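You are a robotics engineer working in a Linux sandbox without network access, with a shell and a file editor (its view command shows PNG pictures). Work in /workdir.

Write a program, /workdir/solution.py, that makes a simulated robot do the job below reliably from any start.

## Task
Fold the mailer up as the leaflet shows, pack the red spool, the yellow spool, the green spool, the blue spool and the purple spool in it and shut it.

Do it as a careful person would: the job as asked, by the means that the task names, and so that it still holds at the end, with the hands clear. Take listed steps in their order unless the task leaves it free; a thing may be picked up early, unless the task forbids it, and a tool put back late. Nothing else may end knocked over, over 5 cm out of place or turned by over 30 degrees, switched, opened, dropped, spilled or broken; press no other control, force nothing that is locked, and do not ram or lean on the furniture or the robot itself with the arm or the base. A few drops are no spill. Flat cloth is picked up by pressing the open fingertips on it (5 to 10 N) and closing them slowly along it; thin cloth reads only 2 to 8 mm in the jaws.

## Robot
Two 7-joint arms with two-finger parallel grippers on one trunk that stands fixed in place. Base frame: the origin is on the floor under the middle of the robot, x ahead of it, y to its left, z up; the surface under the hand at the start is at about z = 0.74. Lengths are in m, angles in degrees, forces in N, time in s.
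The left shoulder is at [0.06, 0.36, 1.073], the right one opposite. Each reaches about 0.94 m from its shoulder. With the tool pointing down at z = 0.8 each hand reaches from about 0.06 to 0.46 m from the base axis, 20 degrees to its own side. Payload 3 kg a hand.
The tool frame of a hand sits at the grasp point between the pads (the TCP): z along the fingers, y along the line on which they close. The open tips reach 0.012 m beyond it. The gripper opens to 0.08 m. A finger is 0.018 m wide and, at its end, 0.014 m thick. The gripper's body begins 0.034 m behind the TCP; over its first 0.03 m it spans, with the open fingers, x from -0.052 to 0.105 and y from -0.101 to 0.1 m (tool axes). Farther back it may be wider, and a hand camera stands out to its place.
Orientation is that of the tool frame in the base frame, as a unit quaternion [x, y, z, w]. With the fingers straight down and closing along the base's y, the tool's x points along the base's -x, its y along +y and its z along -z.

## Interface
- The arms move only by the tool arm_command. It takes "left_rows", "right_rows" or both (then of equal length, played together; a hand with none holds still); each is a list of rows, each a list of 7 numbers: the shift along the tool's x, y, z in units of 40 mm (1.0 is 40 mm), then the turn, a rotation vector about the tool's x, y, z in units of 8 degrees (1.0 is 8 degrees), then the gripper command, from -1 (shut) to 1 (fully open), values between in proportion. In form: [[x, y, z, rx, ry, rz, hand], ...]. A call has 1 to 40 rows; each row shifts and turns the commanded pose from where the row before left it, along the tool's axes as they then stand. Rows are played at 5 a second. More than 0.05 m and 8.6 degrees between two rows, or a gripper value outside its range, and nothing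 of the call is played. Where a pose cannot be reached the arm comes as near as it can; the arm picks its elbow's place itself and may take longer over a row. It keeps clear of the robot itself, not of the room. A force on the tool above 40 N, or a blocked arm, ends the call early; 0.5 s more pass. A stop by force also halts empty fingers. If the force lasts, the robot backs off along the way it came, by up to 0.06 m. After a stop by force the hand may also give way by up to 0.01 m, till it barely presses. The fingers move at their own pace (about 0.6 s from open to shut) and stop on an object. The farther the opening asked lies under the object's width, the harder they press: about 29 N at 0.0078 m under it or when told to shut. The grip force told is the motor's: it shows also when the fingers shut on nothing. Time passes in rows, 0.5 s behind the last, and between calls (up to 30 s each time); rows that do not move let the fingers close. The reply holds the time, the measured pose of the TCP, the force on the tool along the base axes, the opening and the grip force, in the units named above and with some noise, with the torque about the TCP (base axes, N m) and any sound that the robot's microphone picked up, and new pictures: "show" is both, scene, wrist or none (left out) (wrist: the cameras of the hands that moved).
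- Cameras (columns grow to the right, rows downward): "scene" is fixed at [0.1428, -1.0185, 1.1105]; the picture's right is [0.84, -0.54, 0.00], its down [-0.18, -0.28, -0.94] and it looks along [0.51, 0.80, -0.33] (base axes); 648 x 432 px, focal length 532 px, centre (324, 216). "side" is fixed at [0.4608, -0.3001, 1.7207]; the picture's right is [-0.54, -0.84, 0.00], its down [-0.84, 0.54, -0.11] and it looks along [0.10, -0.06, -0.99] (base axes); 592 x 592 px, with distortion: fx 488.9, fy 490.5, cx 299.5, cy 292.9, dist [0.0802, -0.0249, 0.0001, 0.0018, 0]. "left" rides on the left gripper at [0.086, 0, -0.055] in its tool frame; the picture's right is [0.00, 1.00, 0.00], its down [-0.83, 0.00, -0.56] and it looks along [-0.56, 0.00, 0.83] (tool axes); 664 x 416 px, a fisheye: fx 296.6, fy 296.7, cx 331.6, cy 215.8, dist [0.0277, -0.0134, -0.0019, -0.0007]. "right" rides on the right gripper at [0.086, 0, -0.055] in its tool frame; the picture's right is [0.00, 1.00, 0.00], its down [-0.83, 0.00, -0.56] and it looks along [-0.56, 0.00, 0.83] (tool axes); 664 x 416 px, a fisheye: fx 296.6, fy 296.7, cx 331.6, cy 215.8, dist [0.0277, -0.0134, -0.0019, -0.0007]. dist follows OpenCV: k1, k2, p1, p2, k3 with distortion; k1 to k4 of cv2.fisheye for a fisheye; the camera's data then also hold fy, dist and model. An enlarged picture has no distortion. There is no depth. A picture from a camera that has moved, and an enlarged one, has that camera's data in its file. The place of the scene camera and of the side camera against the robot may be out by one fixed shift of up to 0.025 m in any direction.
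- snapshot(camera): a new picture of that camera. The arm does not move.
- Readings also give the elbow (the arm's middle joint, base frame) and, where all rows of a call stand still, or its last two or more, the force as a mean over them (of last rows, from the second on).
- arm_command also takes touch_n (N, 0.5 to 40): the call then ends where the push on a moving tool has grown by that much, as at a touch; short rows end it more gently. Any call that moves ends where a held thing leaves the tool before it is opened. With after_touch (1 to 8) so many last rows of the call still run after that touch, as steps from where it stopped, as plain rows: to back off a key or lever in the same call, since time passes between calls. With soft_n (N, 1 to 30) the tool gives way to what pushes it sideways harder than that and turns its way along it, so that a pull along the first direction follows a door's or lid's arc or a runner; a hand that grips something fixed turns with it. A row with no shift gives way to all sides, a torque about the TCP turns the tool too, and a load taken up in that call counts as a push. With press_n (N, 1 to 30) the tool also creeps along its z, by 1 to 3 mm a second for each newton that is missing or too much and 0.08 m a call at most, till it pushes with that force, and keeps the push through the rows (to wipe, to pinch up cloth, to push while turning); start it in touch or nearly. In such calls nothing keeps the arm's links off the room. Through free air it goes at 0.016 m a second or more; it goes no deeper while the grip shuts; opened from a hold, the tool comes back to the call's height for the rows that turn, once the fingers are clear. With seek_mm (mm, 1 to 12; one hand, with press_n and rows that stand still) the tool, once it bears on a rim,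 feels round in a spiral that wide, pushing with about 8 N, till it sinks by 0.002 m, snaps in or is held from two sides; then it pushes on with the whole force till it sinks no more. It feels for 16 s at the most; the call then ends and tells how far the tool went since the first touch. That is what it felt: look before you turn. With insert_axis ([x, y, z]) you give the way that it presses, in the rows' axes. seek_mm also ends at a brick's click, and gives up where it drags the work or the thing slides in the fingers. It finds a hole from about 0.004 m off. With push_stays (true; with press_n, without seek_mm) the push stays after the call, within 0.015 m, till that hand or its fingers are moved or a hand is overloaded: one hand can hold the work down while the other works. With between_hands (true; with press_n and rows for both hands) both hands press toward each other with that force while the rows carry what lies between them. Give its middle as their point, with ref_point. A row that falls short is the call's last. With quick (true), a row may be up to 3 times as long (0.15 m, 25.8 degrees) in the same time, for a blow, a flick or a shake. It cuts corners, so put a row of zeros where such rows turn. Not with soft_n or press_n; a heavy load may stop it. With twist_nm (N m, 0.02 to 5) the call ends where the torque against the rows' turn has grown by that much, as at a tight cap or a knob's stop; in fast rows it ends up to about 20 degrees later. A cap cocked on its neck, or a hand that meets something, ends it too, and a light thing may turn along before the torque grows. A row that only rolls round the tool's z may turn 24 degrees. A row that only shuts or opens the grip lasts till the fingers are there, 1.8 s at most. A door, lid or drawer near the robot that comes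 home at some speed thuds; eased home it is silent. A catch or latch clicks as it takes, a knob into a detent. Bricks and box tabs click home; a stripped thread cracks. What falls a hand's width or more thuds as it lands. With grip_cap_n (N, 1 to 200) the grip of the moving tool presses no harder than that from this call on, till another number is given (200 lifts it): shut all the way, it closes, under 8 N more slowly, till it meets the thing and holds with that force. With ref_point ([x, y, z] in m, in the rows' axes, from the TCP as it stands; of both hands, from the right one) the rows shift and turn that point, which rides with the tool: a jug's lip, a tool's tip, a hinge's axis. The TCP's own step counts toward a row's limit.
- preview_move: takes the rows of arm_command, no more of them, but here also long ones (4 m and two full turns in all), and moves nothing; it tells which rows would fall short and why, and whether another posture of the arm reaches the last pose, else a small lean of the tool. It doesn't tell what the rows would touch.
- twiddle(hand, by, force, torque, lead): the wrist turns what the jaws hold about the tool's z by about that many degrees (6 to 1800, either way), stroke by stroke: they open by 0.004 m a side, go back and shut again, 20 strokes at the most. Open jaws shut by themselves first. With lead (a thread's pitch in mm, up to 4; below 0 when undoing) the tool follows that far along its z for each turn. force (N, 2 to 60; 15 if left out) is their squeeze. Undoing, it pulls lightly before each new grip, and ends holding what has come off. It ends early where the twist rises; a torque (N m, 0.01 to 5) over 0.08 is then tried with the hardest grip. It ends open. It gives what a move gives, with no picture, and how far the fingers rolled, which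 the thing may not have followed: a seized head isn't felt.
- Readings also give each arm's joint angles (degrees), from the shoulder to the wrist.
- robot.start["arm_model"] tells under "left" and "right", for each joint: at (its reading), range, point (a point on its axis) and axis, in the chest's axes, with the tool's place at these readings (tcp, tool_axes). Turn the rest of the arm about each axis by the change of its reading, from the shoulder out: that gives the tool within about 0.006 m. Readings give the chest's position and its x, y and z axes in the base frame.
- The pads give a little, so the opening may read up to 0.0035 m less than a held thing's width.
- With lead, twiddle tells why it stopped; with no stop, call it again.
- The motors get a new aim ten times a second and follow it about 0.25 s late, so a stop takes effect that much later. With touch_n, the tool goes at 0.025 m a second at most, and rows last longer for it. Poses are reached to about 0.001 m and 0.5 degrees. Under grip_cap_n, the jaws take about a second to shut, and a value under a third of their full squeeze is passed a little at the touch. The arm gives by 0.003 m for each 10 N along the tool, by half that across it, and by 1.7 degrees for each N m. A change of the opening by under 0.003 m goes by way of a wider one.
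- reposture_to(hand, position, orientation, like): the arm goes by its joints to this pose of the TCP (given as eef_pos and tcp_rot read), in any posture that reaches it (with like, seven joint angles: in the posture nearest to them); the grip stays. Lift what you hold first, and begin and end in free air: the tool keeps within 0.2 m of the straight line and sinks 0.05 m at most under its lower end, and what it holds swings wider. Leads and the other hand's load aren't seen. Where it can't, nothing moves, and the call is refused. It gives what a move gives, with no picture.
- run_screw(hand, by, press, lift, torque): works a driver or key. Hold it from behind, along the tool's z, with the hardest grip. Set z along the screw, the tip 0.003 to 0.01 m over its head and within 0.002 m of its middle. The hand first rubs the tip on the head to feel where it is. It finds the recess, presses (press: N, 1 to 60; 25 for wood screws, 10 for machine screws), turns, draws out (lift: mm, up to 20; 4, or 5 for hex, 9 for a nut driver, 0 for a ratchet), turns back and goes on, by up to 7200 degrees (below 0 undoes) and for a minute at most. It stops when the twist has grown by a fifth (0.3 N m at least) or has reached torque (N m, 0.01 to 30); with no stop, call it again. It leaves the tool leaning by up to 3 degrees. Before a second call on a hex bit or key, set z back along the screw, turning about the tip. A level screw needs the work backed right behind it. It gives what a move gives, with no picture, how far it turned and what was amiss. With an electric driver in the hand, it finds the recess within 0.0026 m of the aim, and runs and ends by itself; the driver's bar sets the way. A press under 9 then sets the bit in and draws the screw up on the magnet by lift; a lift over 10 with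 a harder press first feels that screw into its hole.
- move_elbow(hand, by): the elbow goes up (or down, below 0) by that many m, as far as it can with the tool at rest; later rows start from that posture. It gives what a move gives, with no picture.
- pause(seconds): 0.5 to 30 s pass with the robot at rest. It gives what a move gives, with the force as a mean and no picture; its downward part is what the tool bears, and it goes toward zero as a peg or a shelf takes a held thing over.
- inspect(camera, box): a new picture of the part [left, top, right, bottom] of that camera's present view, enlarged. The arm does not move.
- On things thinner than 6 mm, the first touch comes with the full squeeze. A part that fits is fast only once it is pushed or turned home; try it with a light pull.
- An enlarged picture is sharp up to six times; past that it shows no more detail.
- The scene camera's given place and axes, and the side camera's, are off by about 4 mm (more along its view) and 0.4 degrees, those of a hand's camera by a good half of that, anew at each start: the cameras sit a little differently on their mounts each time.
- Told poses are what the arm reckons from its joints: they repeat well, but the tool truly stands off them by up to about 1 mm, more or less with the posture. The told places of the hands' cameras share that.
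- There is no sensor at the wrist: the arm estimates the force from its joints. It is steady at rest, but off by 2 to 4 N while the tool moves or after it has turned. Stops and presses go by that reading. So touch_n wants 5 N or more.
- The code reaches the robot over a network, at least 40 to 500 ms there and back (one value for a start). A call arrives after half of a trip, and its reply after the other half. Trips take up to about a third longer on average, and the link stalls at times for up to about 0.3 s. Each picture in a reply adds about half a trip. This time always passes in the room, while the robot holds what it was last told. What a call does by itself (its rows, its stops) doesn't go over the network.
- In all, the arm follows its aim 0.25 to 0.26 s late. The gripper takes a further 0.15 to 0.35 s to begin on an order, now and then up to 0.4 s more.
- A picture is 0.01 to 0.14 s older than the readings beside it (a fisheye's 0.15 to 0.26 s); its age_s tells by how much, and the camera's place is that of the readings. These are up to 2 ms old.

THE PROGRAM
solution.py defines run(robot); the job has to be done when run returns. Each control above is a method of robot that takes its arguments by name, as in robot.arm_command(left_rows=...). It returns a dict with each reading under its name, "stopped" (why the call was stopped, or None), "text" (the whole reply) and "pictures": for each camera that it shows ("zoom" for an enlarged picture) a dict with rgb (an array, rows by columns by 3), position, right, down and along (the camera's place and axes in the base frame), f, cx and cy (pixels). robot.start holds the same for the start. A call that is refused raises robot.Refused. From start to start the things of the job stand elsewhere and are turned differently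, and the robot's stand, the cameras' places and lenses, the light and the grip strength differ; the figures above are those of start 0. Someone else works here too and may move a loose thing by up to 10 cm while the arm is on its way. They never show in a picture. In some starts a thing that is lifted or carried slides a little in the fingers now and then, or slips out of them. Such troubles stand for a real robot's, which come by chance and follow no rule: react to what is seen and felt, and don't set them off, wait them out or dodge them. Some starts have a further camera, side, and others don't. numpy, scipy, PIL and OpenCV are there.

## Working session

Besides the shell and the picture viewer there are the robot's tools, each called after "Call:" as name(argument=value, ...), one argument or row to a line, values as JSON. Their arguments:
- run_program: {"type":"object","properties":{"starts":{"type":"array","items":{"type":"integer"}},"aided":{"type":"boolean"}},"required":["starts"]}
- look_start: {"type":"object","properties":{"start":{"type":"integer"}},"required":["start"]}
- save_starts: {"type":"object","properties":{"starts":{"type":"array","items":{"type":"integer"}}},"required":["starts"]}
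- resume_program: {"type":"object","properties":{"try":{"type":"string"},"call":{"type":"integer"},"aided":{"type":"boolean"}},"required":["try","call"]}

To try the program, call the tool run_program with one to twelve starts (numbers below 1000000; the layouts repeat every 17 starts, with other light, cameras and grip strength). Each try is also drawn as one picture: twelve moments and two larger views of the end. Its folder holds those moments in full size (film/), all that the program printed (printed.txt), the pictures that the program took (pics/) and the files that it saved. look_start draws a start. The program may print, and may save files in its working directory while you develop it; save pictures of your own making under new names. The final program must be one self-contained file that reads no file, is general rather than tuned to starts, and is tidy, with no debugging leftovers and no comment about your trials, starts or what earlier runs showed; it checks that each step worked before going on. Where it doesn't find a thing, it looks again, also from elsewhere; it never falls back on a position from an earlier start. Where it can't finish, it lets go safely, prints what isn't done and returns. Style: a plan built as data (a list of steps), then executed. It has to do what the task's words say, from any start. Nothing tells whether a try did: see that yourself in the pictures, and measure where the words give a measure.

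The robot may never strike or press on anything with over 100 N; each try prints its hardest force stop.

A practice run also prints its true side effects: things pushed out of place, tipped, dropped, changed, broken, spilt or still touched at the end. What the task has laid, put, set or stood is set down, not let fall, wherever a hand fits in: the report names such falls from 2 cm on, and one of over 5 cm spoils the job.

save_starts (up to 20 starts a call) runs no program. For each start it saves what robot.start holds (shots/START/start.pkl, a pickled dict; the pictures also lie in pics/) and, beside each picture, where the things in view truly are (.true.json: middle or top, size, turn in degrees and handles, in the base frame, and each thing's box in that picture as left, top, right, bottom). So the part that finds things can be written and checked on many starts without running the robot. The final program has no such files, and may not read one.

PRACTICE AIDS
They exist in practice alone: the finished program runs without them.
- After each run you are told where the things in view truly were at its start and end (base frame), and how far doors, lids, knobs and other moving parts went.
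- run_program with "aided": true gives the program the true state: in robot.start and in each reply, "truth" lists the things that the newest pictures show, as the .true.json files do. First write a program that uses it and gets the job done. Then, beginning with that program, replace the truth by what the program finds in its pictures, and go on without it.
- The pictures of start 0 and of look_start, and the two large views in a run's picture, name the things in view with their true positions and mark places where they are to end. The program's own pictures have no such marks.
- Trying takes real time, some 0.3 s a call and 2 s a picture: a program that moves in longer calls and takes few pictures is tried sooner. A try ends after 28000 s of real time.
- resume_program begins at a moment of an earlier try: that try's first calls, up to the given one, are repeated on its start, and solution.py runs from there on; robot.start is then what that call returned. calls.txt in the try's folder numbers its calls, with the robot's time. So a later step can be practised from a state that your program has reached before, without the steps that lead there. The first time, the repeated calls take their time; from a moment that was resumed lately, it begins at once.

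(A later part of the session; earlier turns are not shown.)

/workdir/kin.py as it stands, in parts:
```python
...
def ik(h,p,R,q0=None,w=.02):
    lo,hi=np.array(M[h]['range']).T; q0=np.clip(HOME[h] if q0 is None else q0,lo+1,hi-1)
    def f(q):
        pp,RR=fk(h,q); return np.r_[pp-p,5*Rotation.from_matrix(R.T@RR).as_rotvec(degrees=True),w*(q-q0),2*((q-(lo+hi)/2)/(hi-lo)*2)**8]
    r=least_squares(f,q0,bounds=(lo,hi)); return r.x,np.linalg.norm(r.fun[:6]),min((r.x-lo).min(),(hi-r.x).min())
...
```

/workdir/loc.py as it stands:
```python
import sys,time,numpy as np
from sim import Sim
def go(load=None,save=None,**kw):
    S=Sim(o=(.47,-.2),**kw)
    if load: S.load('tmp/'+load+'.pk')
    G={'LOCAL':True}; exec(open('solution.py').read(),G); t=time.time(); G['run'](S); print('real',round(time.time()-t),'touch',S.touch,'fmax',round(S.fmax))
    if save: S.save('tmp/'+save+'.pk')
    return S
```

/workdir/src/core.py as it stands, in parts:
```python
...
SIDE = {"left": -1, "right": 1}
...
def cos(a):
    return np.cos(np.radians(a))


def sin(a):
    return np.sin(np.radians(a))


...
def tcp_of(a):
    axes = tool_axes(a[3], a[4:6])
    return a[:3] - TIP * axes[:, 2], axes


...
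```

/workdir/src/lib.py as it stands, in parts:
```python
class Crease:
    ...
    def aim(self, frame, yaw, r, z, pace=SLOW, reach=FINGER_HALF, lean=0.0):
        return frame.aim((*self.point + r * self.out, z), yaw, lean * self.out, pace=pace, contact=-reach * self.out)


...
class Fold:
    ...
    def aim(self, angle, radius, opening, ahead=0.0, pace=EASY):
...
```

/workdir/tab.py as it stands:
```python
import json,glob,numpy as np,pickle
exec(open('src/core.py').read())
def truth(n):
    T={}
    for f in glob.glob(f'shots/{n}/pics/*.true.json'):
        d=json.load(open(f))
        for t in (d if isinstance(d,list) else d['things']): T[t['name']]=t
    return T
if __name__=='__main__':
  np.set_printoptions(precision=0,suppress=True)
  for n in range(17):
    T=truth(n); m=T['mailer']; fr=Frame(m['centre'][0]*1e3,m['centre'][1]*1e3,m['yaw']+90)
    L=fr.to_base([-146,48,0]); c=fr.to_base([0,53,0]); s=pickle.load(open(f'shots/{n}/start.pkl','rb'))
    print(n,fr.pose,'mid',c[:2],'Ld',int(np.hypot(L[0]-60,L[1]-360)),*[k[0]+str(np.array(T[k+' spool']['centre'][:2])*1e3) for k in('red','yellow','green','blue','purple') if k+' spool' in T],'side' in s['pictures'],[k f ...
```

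View /workdir/tmp/a.png

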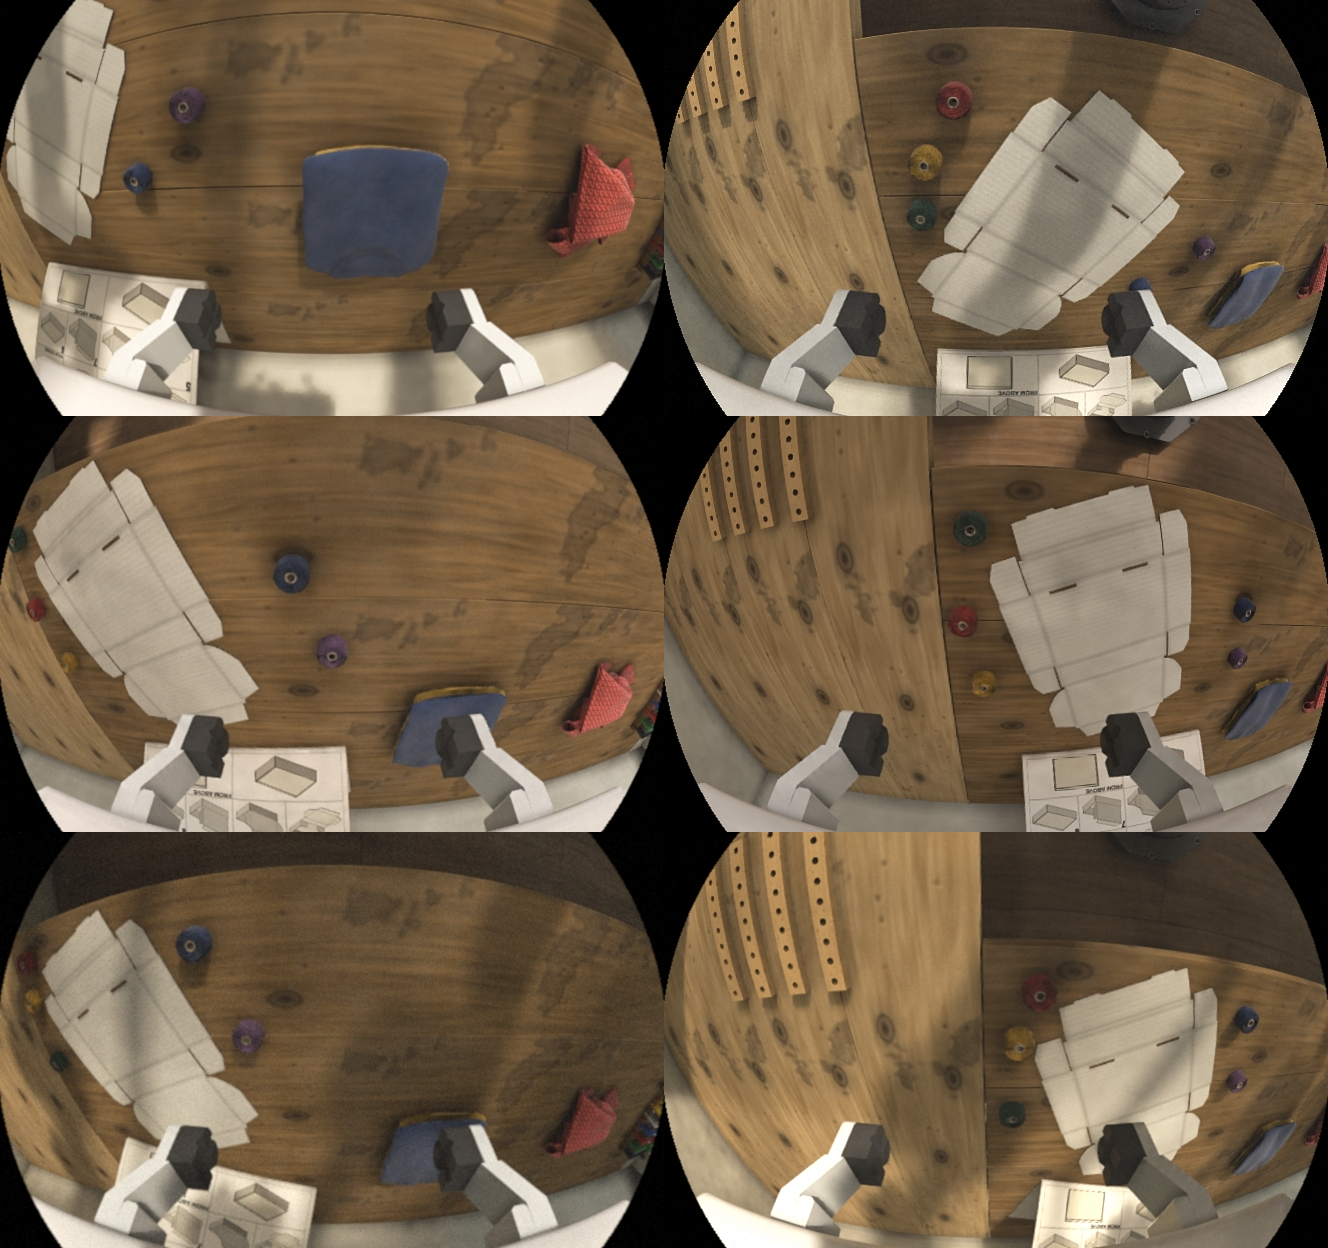

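```bash
cd /workdir && for r in 020 027 035 037 039; do echo "## $r"; ./lg $r | cut -c1-210; done; ./calls 020 14; python3 -c "
from tab import *
import os
print({tuple(truth(n)['mailer']['foot_top_z']) for n in os.listdir('shots')})
for n in (2,4,14): print([v for k,v in truth(n).items() if 'shirt' in k])
"; python3 -c "
from kin import *
print(M['right']['range'])"
```

```text
## 020
90.0 swept: lbe=161 ls=75 rs=79 |473,-201,1 y-90 t0 l@[-73 46.2 10.2] d[-0.4 0.6 0.5] F[1 -2 5] o0
95.6 ear: lbe=92 ls=75 rs=79 |473,-201,1 y-90 t0 l@[-75.6 98.9 59.5] d[-0.3 -0.1 -0 ] F[1 -1 3] o0
100.7 swept: lfe=115 ls=87 rs=79 |474,-202,1 y-90 t0 l@[-52.6 -62.9 10.2] d[-0.3 0.5 -0 ] F[1 -2 5] o0
102.8 ear: lfe=58 ls=78 rs=79 |474,-202,1 y-90 t0 l@[-74.9 -98.7 58.9] d[0.4 0.3 -0.6] F[-1 -2 3] o0
113.3 swept: lbe=92 lfe=58 ls=78 rbe=158 rs=75 |474,-202,1 y-90 t0 r@[72.4 44.8 9.9] d[-0.2 -0.8 0.2] F[3 3 -5] o0
118.8 ear: lbe=91 lfe=58 ls=78 rbe=88 rs=75 |476,-203,1 y-90 t0 r@[74.9 97.9 60 ] d[-0.3 -1.2 0.5] F[1 0 -6] o0
125.0 swept: lbe=91 lfe=58 ls=78 rfe=125 rs=80 |477,-202,1 y-90 t0 r@[57.3 -55.7 10.3] d[-0.1 -0.1 0.6] F[3 0 -5] o0
127.4 ear: lbe=91 lfe=58 ls=78 rfe=63 rs=77 |477,-202,1 y-90 t0 r@[75.4 -99.9 58.6] d[0.2 -0.9 -0.9] F[2 2 -6] o0
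135.6 hold: lbe=91 lfe=58 ls=78 rbe=88 rfe=63 |477,-203,1 y-90 t0 l@[-50.7 35.7 3.4] d[1.1 1.1 8.4] F[-3 -4 18] o0
142.6 lift: fw=35 iw=12 lbe=92 lfe=68 ls=76 rbe=88 rfe=65 wt=32 |479,-203,1 y-90 t0 r@[16.3 -125.7 74.9] d[1.3 -1.6 0.5] F[5 -2 -5] o0
145.0 rel: fw=12 lbe=92 lfe=58 ls=76 rbe=88 rfe=63 wt=12 |479,-203,1 y-90 t0 r@[15.7 -176.6 27.5] d[0.7 -0.2 -0.2] F[0 2 -8] o0
148.7 hold: fw=12 lbe=91 ls=76 rfe=63 wt=12 |479,-204,2 y-90 t0 l@[-66.4 98.6 5.3] d[0.6 0.6 8.4] F[-5 -6 21] o0
154.3 (-95, 74): fw=44 iw=12 lbe=91 lfe=73 ls=76 wt=38 |480,-204,1 y-90 t0 r@[1.1 -136.3 75.6] d[1.1 -1.8 1.6] F[2 -1 -2] o50
155.9 (-66, 79): fw=64 iw=12 lbe=91 lfe=82 ls=76 wt=42 |480,-204,1 y-90 t0 r@[1 -106.6 80.9] d[1 -1.1 1.9] F[3 0 -2] o50
157.3 (-45, 75): fw=79 iw=12 lbe=91 lfe=86 rfe=90 wt=46 |480,-204,1 y-90 t0 r@[1 -84.4 77 ] d[1 0.1 2 ] F[3 2 -1] o50
158.8 (-28, 64): fw=91 iw=13 lbe=91 lfe=101 ls=80 rfe=110 wt=52 |480,-204,1 y-90 t0 r@[1.1 -66.9 66.6] d[1.1 0.6 2.6] F[1 2 -0] o50
160.2 (-20, 49): fw=92 iw=28 lbe=91 lfe=101 ls=83 rfe=110 wt=58 |480,-204,1 y-90 t0 r@[1.2 -61.1 52.8] d[1.2 -1.6 3.8] F[5 -2 2] o50
161.7 (-22, 35): fw=91 iw=39 lbe=91 lfe=96 ls=84 rfe=94 wt=55 |481,-204,1 y-90 t0 r@[0.7 -60.1 49.7] d[0 0 0] F[1 -3 2] o50
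## 027
165.9 down: fw=88 iw=54 lbe=91 lfe=90 ls=90 rfe=90 wt=96 |480,-204,2 y-90 t0 r@[0.1 -53.4 4.8] d[0.1 -0.9 -2.2] F[1 -1 -1] o31
167.3 (-68, 7, 22): bw=1 fw=89 iw=64 lbe=91 lfe=90 ls=90 rfe=90 wt=95 |480,-204,3 y-90 t1 r@[-0 -56.5 5.2] d[-0 0.5 -1.8] F[-2 3 -1] o24
168.8 (-66, 8, 6): bw=1 fw=89 iw=100 lbe=91 lfe=90 ls=89 rfe=90 wt=72 |478,-205,3 y-90 t1 r@[0.3 -63.6 6.1] d[0.3 -0.6 -1.9] F[1 0 -1] o14
170.4 (-70, 6, 26): fw=89 iw=101 lbe=91 lfe=90 ls=88 rfe=90 wt=72 |480,-204,2 y-90 t0 r@[-0.1 -57.3 4.7] d[-0.1 -0.3 -1.3] F[1 -2 -1] o26
172.1 (-66, 6, 0): fw=90 iw=109 lbe=91 lfe=90 ls=88 rfe=90 wt=71 |479,-205,2 y-90 t0 r@[0.3 -65.7 4.5] d[0.3 0.3 -1.5] F[1 2 -2] o9
174.3 up: fw=90 iw=105 lbe=91 lfe=90 ls=88 rfe=90 wt=74 |479,-205,2 y-90 t0 r@[-0.2 -61.6 60.4] d[0 0 0] F[-1 -1 -0] o30
177.2 over: fw=90 iw=104 lbe=91 lfe=90 ls=88 rfe=90 wt=75 |479,-205,2 y-90 t0 r@[-0.4 -61.8 53.8] d[-0.4 0.2 -0.2] F[-1 -0 -2] o0
 TEXT heard: click, click
178.4 seat47: fw=89 iw=98 lbe=91 lfe=90 ls=89 rfe=90 wt=81 |479,-205,1 y-90 t0 r@[-0.3 -61.7 49 ] d[-0.3 0.3 2 ] F[-1 -1 5] o0
179.4 seat44: fw=90 iw=98 lbe=91 lfe=90 ls=89 rfe=90 wt=81 |479,-205,1 y-90 t0 r@[-0.3 -61.6 48.8] d[-0.3 0.4 4.8] F[0 -2 13] o0
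180.4 seat41: fw=90 iw=93 lbe=91 lfe=90 ls=89 rfe=90 wt=86 |479,-205,1 y-90 t0 r@[-0.3 -61.5 48.2] d[-0.3 0.5 7.2] F[2 -3 20] o0
181.3 seat38: fw=90 iw=90 lbe=91 lfe=90 ls=89 rfe=90 wt=89 |479,-205,1 y-90 t0 r@[-0.3 -61 47.9] d[-0.3 1 9.9] F[3 -3 27] o0
182.6 seated: fw=89 iw=90 lbe=91 lfe=90 ls=89 rfe=90 wt=89 |479,-205,2 y-90 t0 r@[-0.5 -61.9 61.8] d[0 0 0] F[-0 1 -2] o0
[49.8, 31.1, -34.5, 125.8, -146.3, -32.5, 79.9] [25.5, 54.6, 19.4, 89.9, -12.4, 30.1, -43.7]
## 035
202.9 tipped: (bw-0) |478,-204,18 y-90 t14 l@[-40.4 -65 6.7] d[-0.4 -0.5 0.7] F[-1 -1 3] o9
205.6 under: (bw44) |477,-201,17 y-88 t13 r@[66.3 244.7 51.9] d[3.2 1.8 1.8] F[4 4 2] o0
208.6 down: l=11 (bw34) |483,-201,4 y-87 t2 l@[-40.1 -62.8 5 ] d[-0.1 0.3 10 ] F[-7 -5 24] o9 r@[64.3 228.6 90.3] d[1.2 0.1 0.4] F[1 1 -0] o0
212.3 up: l=14 lf=-1 (bw92) |482,-203,3 y-88 t2 r@[64.3 49.6 172.1] d[1.2 -0.1 0.3] F[-0 -0 -1] o0
218.2 rest: bw=42 |482,-204,2 y-89 t0 r@[177.6 207.2 122.5] d[0.5 0.4 0.7] F[-1 -0 -0] o0
228.4 pinched: bw=42 llw=1 l=14 rlw=-2 |479,-198,3 y-90 t1 l@[-113 144.2 98.3] d[0 -0.4 -0.2] F[-0 -3 4] o3 r@[112.7 144.4 99.8] d[-0.3 -0.2 1.3] F[-2 -2 3] o2
235.6 turned: bw=37 l=20 rlw=111 |478,-199,5 y-89 t2 r@[76.8 125.2 114.2] d[-0.5 0.6 2.3] F[-3 -4 11] o2
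242.0 let go: bw=45 llw=2 l=11 rlw=61 |480,-197,1 y-91 t0 r@[110.2 103.4 126.7] d[0.9 0.6 0.3] F[-0 -2 5] o24
249.2 pushed: bw=44 llw=1 l=12 rlw=126 |481,-197,2 y-90 t0 r@[72.6 137.3 104 ] d[1.6 0.1 0.5] F[2 -1 3] o34
251.0 flat: bw=44 llw=1 l=12 rlw=172 |483,-199,2 y-90 t0 r@[72.2 143.3 99.8] d[1.2 -0.1 0.4] F[3 -3 4] o4
258.2 turned: bw=45 llw=112 l=10 rlw=172 |483,-202,2 y-89 t0 l@[-80.5 125.1 110.6] d[-3.3 0.6 -1.2] F[-7 -1 3] o3
264.8 let go: bw=44 llw=62 l=11 rlw=172 |483,-197,2 y-90 t0 l@[-110 103.1 126.4] d[-0.7 0.3 -0 ] F[-1 -1 4] o25
272.1 pushed: bw=44 llw=121 l=11 rlw=172 |486,-194,2 y-92 t0 l@[-71.9 137.3 103.6] d[-0.9 0.2 0.1] F[-2 -3 5] o35
273.9 flat: bw=45 llw=172 l=11 rlw=172 |484,-195,3 y-90 t1 l@[-71.8 143.2 100.1] d[-0.8 -0.1 0.7] F[-2 -2 4] o5
278.5 rest: bw=43 llw=98 l=8 rlw=104 |484,-197,1 y-85 t0 l@[-147.3 137.3 103.7] d[-0.3 0.2 0.2] F[-0 -3 5] o34 r@[147.9 137.9 104.3] d[0.9 0.7 0.8] F[-1 -2 1] o34
## 037
[array([1., -0., -1., 1., -0., -0., -5., -28]), array([0., 1., -1., -1., -1., 0., -4., -28])]
278.3 rest: bw=43 llw=172 l=12 rlw=103 |483,-198,4 y-89 t2 r@[135.9 137.1 103.3] d[-1.1 -0.5 0.1] F[-2 -1 1] o34
286.9 pinched: bw=43 llw=172 l=12 rlw=103 |484,-199,4 y-88 t2 r@[41.7 187.3 153.8] d[-0.3 0.2 -0.2] F[-3 -8 11] o3
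[5 45 -8 79 39 94 87]
290.7 turned: bw=42 llw=172 l=14 lf=106 rlw=103 |484,-202,3 y-88 t1 r@[42.6 148.7 141.9] d[0.6 1.1 0.7] F[-2 2 15] o3
[6 19 -2 138 140 57 -64]
298.7 let go: bw=43 llw=104 l=7 lf=53 rlw=103 |484,-197,1 y-89 t0 r@[41.3 152.7 188.2] d[-0.7 0.9 -1 ] F[-3 -4 8] o25
[9 12 -2 128 67 36 34]
317.3 red 37 [-46.6 -9 14 ]: bw=43 llw=104 rlw=103 |483,-197,1 y-89 t0
329.1 yellow 37 [-1.4 -8.8 14 ]: bw=42 llw=104 rlw=103 |481,-197,1 y-89 t0
339.7 green 37 [47.6 -9.2 14 ]: bw=42 llw=104 rlw=103 |480,-197,1 y-89 t0
351.5 blue 37 [29.4 34.1 14 ]: llw=104 rlw=103 (bw42) |480,-197,1 y-89 t0
361.9 purple 37 [-30.6 33.2 14 ]: llw=104 rlw=103 (bw42) |480,-197,1 y-89 t0
369.4 hold: bw=42 lf=53 |480,-198,1 y-89 t0 l@[-39.1 -68.3 46.7] d[0.9 -0.3 7.7] F[-6 -3 21] o0
[11 54 -3 50 5 101 -83]
374.2 45: bw=91 l=44 lf=53 rlw=103 |480,-198,1 y-89 t0 r@[45.4 52.9 89.8] d[0.4 -0.3 1.3] F[-0 -0 -0] o80 l@[-38.8 -68.6 46.5] d[1.2 -0.6 7.5] F[-5 -2 20] o0
376.0 30: bw=91 l=58 lf=-2 rlw=103 |481,-200,1 y-91 t0 r@[46.8 36.8 72.3] d[1.8 1.2 2.1] F[3 4 2] o80
380.9 21: bw=91 l=66 lf=14 rlw=103 |478,-200,1 y-93 t0 r@[46.2 32.6 59.5] d[1.2 -0.1 1.1] F[-1 -0 0] o80
384.5 tucked: bw=89 l=66 lf=50 rlw=103 |492,-206,1 y-102 t0 l@[-42.5 -62.9 58.6] d[-2.5 -3.6 -3.1] F[-7 -13 -2] o0 r@[47.6 37.8 64.2] d[2.6 5.2 5.8] F[5 11 7] o80
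385.9 14: bw=87 l=71 lf=49 rlw=103 |493,-206,1 y-102 t0 l@[-40.9 -64.2 52 ] d[-0.9 -0.4 -0.4] F[-4 -5 2] o0 r@[47.6 39 61.7] d[2.6 6.3 12.7] F[7 2 26] o80
387.9 off: bw=89 l=69 lf=26 rlw=103 |492,-206,1 y-102 t0 r@[46.6 37.7 61.2] d[1.6 5.1 12.3] F[5 -0 24] o78
 STOP stopped in row 4 (right hand): the force on the tool passed its limit at 45 N (the readings are from after the stop); the commanded pose is now the measured one
TROUBLE stop [('run', 323), ('main', 380), ('shut', 364), ('move', 113), ('note', 299)]
## 039
368.5 hold: bw=42 l=7 lf=53 rlw=103 |480,-198,1 y-89 t0 l@[-107.3 -67.4 46.1] d[0.7 0.6 6.1] F[-7 -3 16] o79
373.7 53: bw=91 llw=103 l=51 lf=53 rlw=103 |481,-198,2 y-89 t0 r@[19.3 43.9 81.3] d[0.1 -0.2 0.9] F[1 -1 -1] o80 l@[-107 -67.8 45.8] d[1 0.2 5.8] F[-4 -2 15] o80
376.3 alone: bw=91 l=50 lf=53 rlw=103 |478,-198,1 y-90 t0 r@[18.5 43.8 81.3] d[-0 -0 0.9] F[1 1 -0] o80
378.7 21: bw=91 l=66 lf=53 rlw=103 |474,-198,1 y-91 t0 r@[19.8 35.2 57.5] d[0.2 0.1 1.1] F[1 -0 -1] o80
383.1 tucked: bw=89 l=72 lf=109 rlw=103 |482,-197,2 y-89 t0 l@[-14.5 -57.9 60.1] d[0.5 -2.2 -0.4] F[0 -6 4] o76 r@[19.5 36.6 57.4] d[-0.1 1.6 1 ] F[1 4 -5] o80
385.6 14: bw=90 l=76 lf=107 rlw=103 |482,-197,1 y-89 t0 l@[-15.2 -59.8 50.7] d[-0.2 -0.7 -1.5] F[-1 -5 2] o76 r@[19.4 36.7 48.3] d[-0.2 1.7 3.5] F[0 3 5] o80
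387.2 off: bw=87 l=80 lf=94 rlw=103 |479,-197,1 y-89 t0 r@[19.8 34.8 46.4] d[0.2 -0.2 1.6] F[1 -0 0] o80
388.6 3: bw=87 l=88 lf=90 rlw=103 |479,-197,1 y-89 t0 r@[19.4 37.5 36.2] d[-0.2 -0.5 1.2] F[0 -2 -0] o80
389.6 0: bw=87 l=91 lf=88 rlw=103 |479,-197,1 y-89 t0 r@[19.5 37.2 33.5] d[-0.1 -0.8 2 ] F[1 -2 1] o80
390.6 -4: bw=87 l=94 lf=86 rlw=102 |480,-197,1 y-89 t0 r@[19.4 38.5 30 ] d[-0.2 -0.5 2.5] F[0 -2 2] o80
396.9 free: bw=87 l=94 lf=85 rlw=102 |480,-197,1 y-89 t0 r@[20 45 101.9] d[0.4 -0 0.4] F[1 -2 -4] o80
402.6 later: bw=87 l=94 lf=85 rlw=102 |480,-197,1 y-89 t0 r@[19.7 45.2 102.8] d[0.1 0.2 1.3] F[2 0 -2] o80
/workdir/runs/020_start9
46 134.0;47 135.6;48 136.8;49 142.6;50 145.0;51 147.1;52 148.7;53 150.5;54 154.3;55 155.9;56 157.3;57 158.8;58 160.2;59 161.7;
{(0.74, 0.743)}
[{'name': 'folded blue t-shirt', 'centre': [0.736, 0.016, 0.77], 'size': [0.18, 0.199, 0.02], 'yaw': -89.0, 'tilt': 0, 'foot_top_z': [0.758, 0.783], 'box': [303, 147, 449, 280]}, {'name': 'folded yellow t-shirt', 'centre': [0.741, 0.022, 0.75], 'size': [0.18, 0.199, 0.02], 'yaw': -91.0, 'tilt': 0, 'foot_top_z': [0.737, 0.762], 'box': [315, 146, 449, 165]}]
[{'name': 'folded blue t-shirt', 'centre': [0.736, 0.066, 0.77], 'size': [0.18, 0.199, 0.02], 'yaw': -89.0, 'tilt': 0, 'foot_top_z': [0.758, 0.783], 'box': [351, 239, 472, 328]}]
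[]
[[-164.0, 164.0], [-99.0, 99.0], [-164.0, 164.0], [6.0, 174.0], [-164.0, 164.0], [-33.0, 179.0], [-209.0, 119.0]]
```

```bash
cd /workdir && mkdir -p old && cp -r src old/src3 && mv e?.py e1?.py lib0.py loc.py geo.py sim.py old/
python3 - <<'E'
from kin import *
# reach limits tool-down, and near limit
for h,d in (('left',-55),('right',0)):
    for r in (770,780,790,795,800,805):
        p=np.array([60,-360*SIDE[h]])+r*np.array([cos(d),sin(d)])
        q,e,m=ik(h,*tcp_of(aim((*p,0),90*SIDE[h])),[d*SIDE[h],60,0,40,0,80,0]); print(h,r,q,round(e,1),round(m))
for r,l in ((330,0),(300,0),(280,0),(260,0),(240,0),(360,17),(340,17),(320,17),(300,17)):
    q,e,m=ik('right',*tcp_of(aim((60+r,-320,10),90,(-l,0)))); print(r,l,q,round(e,1),round(m))
E
grep -h -o "out of reach.\{0,200\}" -r runs/*/log.txt | head -3
```

```text
left 770 [ 51.  67.   6.  59.  -7.  54. -32.] 0.0 32
left 780 [ 52.  71.   5.  52.  -6.  57. -33.] 0.0 28
left 790 [ 53.  75.   5.  44.  -5.  61. -33.] 0.0 24
left 795 [ 54.  79.   4.  38.  -4.  64. -34.] 0.0 20
left 800 [ 55.  84.   1.  27.  -1.  68. -35.] 1.5 15
left 805 [ 55.  84.   0.  27.  -0.  68. -35.] 5.6 15
right 770 [ -9.  68.  15.  58. -17.  55. -83.] 0.0 31
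right 780 [ -7.  72.  13.  52. -15.  58. -85.] 0.0 27
right 790 [ -5.  76.  11.  44. -12.  61. -86.] 0.0 23
right 795 [ -4.  79.   9.  37. -10.  64. -87.] 0.0 20
right 800 [ -1.  84.   3.  27.  -3.  68. -89.] 1.5 15
right 805 [ -0.  84.   1.  27.  -1.  68. -90.] 5.6 15
330 0 [-10.  17.   6. 161. -47.   2. -48.] 0.0 13
300 0 [ -6.  16.  -1. 164. -60.  -0. -37.] 0.0 10
280 0 [ -0.  16.  -8. 165. -72.  -2. -26.] 0.0 9
260 0 [  1.  17. -11. 163. -91.  -3.  -8.] 0.0 11
240 0 [ -10.   16.   -1.  163. -105.   -0.    5.] 0.1 11
360 17 [ 28.  26. -23. 166. -15. -28. -66.] 0.1 5
340 17 [ 28.  26. -21. 169. -12. -31. -69.] 0.1 2
320 17 [ 19.  25.  -9. 172.  -1. -33. -78.] 1.4 0
300 17 [ 20.  24. -10. 174.  -1. -33. -77.] 8.7 0
out of reach, approached as far as the arm can: row 15 (row 15: the arm is stretched; short by 0.004 m and 1.0 degrees) / stops so far: 1, the hardest at 40 N
out of reach, approached as far as the arm can: row 4 (row 4: the arm is stretched; short by 0.011 m and 0.0 degrees) / stops so far: 1, the hardest at 40 N
out of reach, approached as far as the arm can: row 6 (row 6: the arm is stretched; short by 0.003 m and 4.0 degrees) / stops so far: 2, the hardest at 40 N
```

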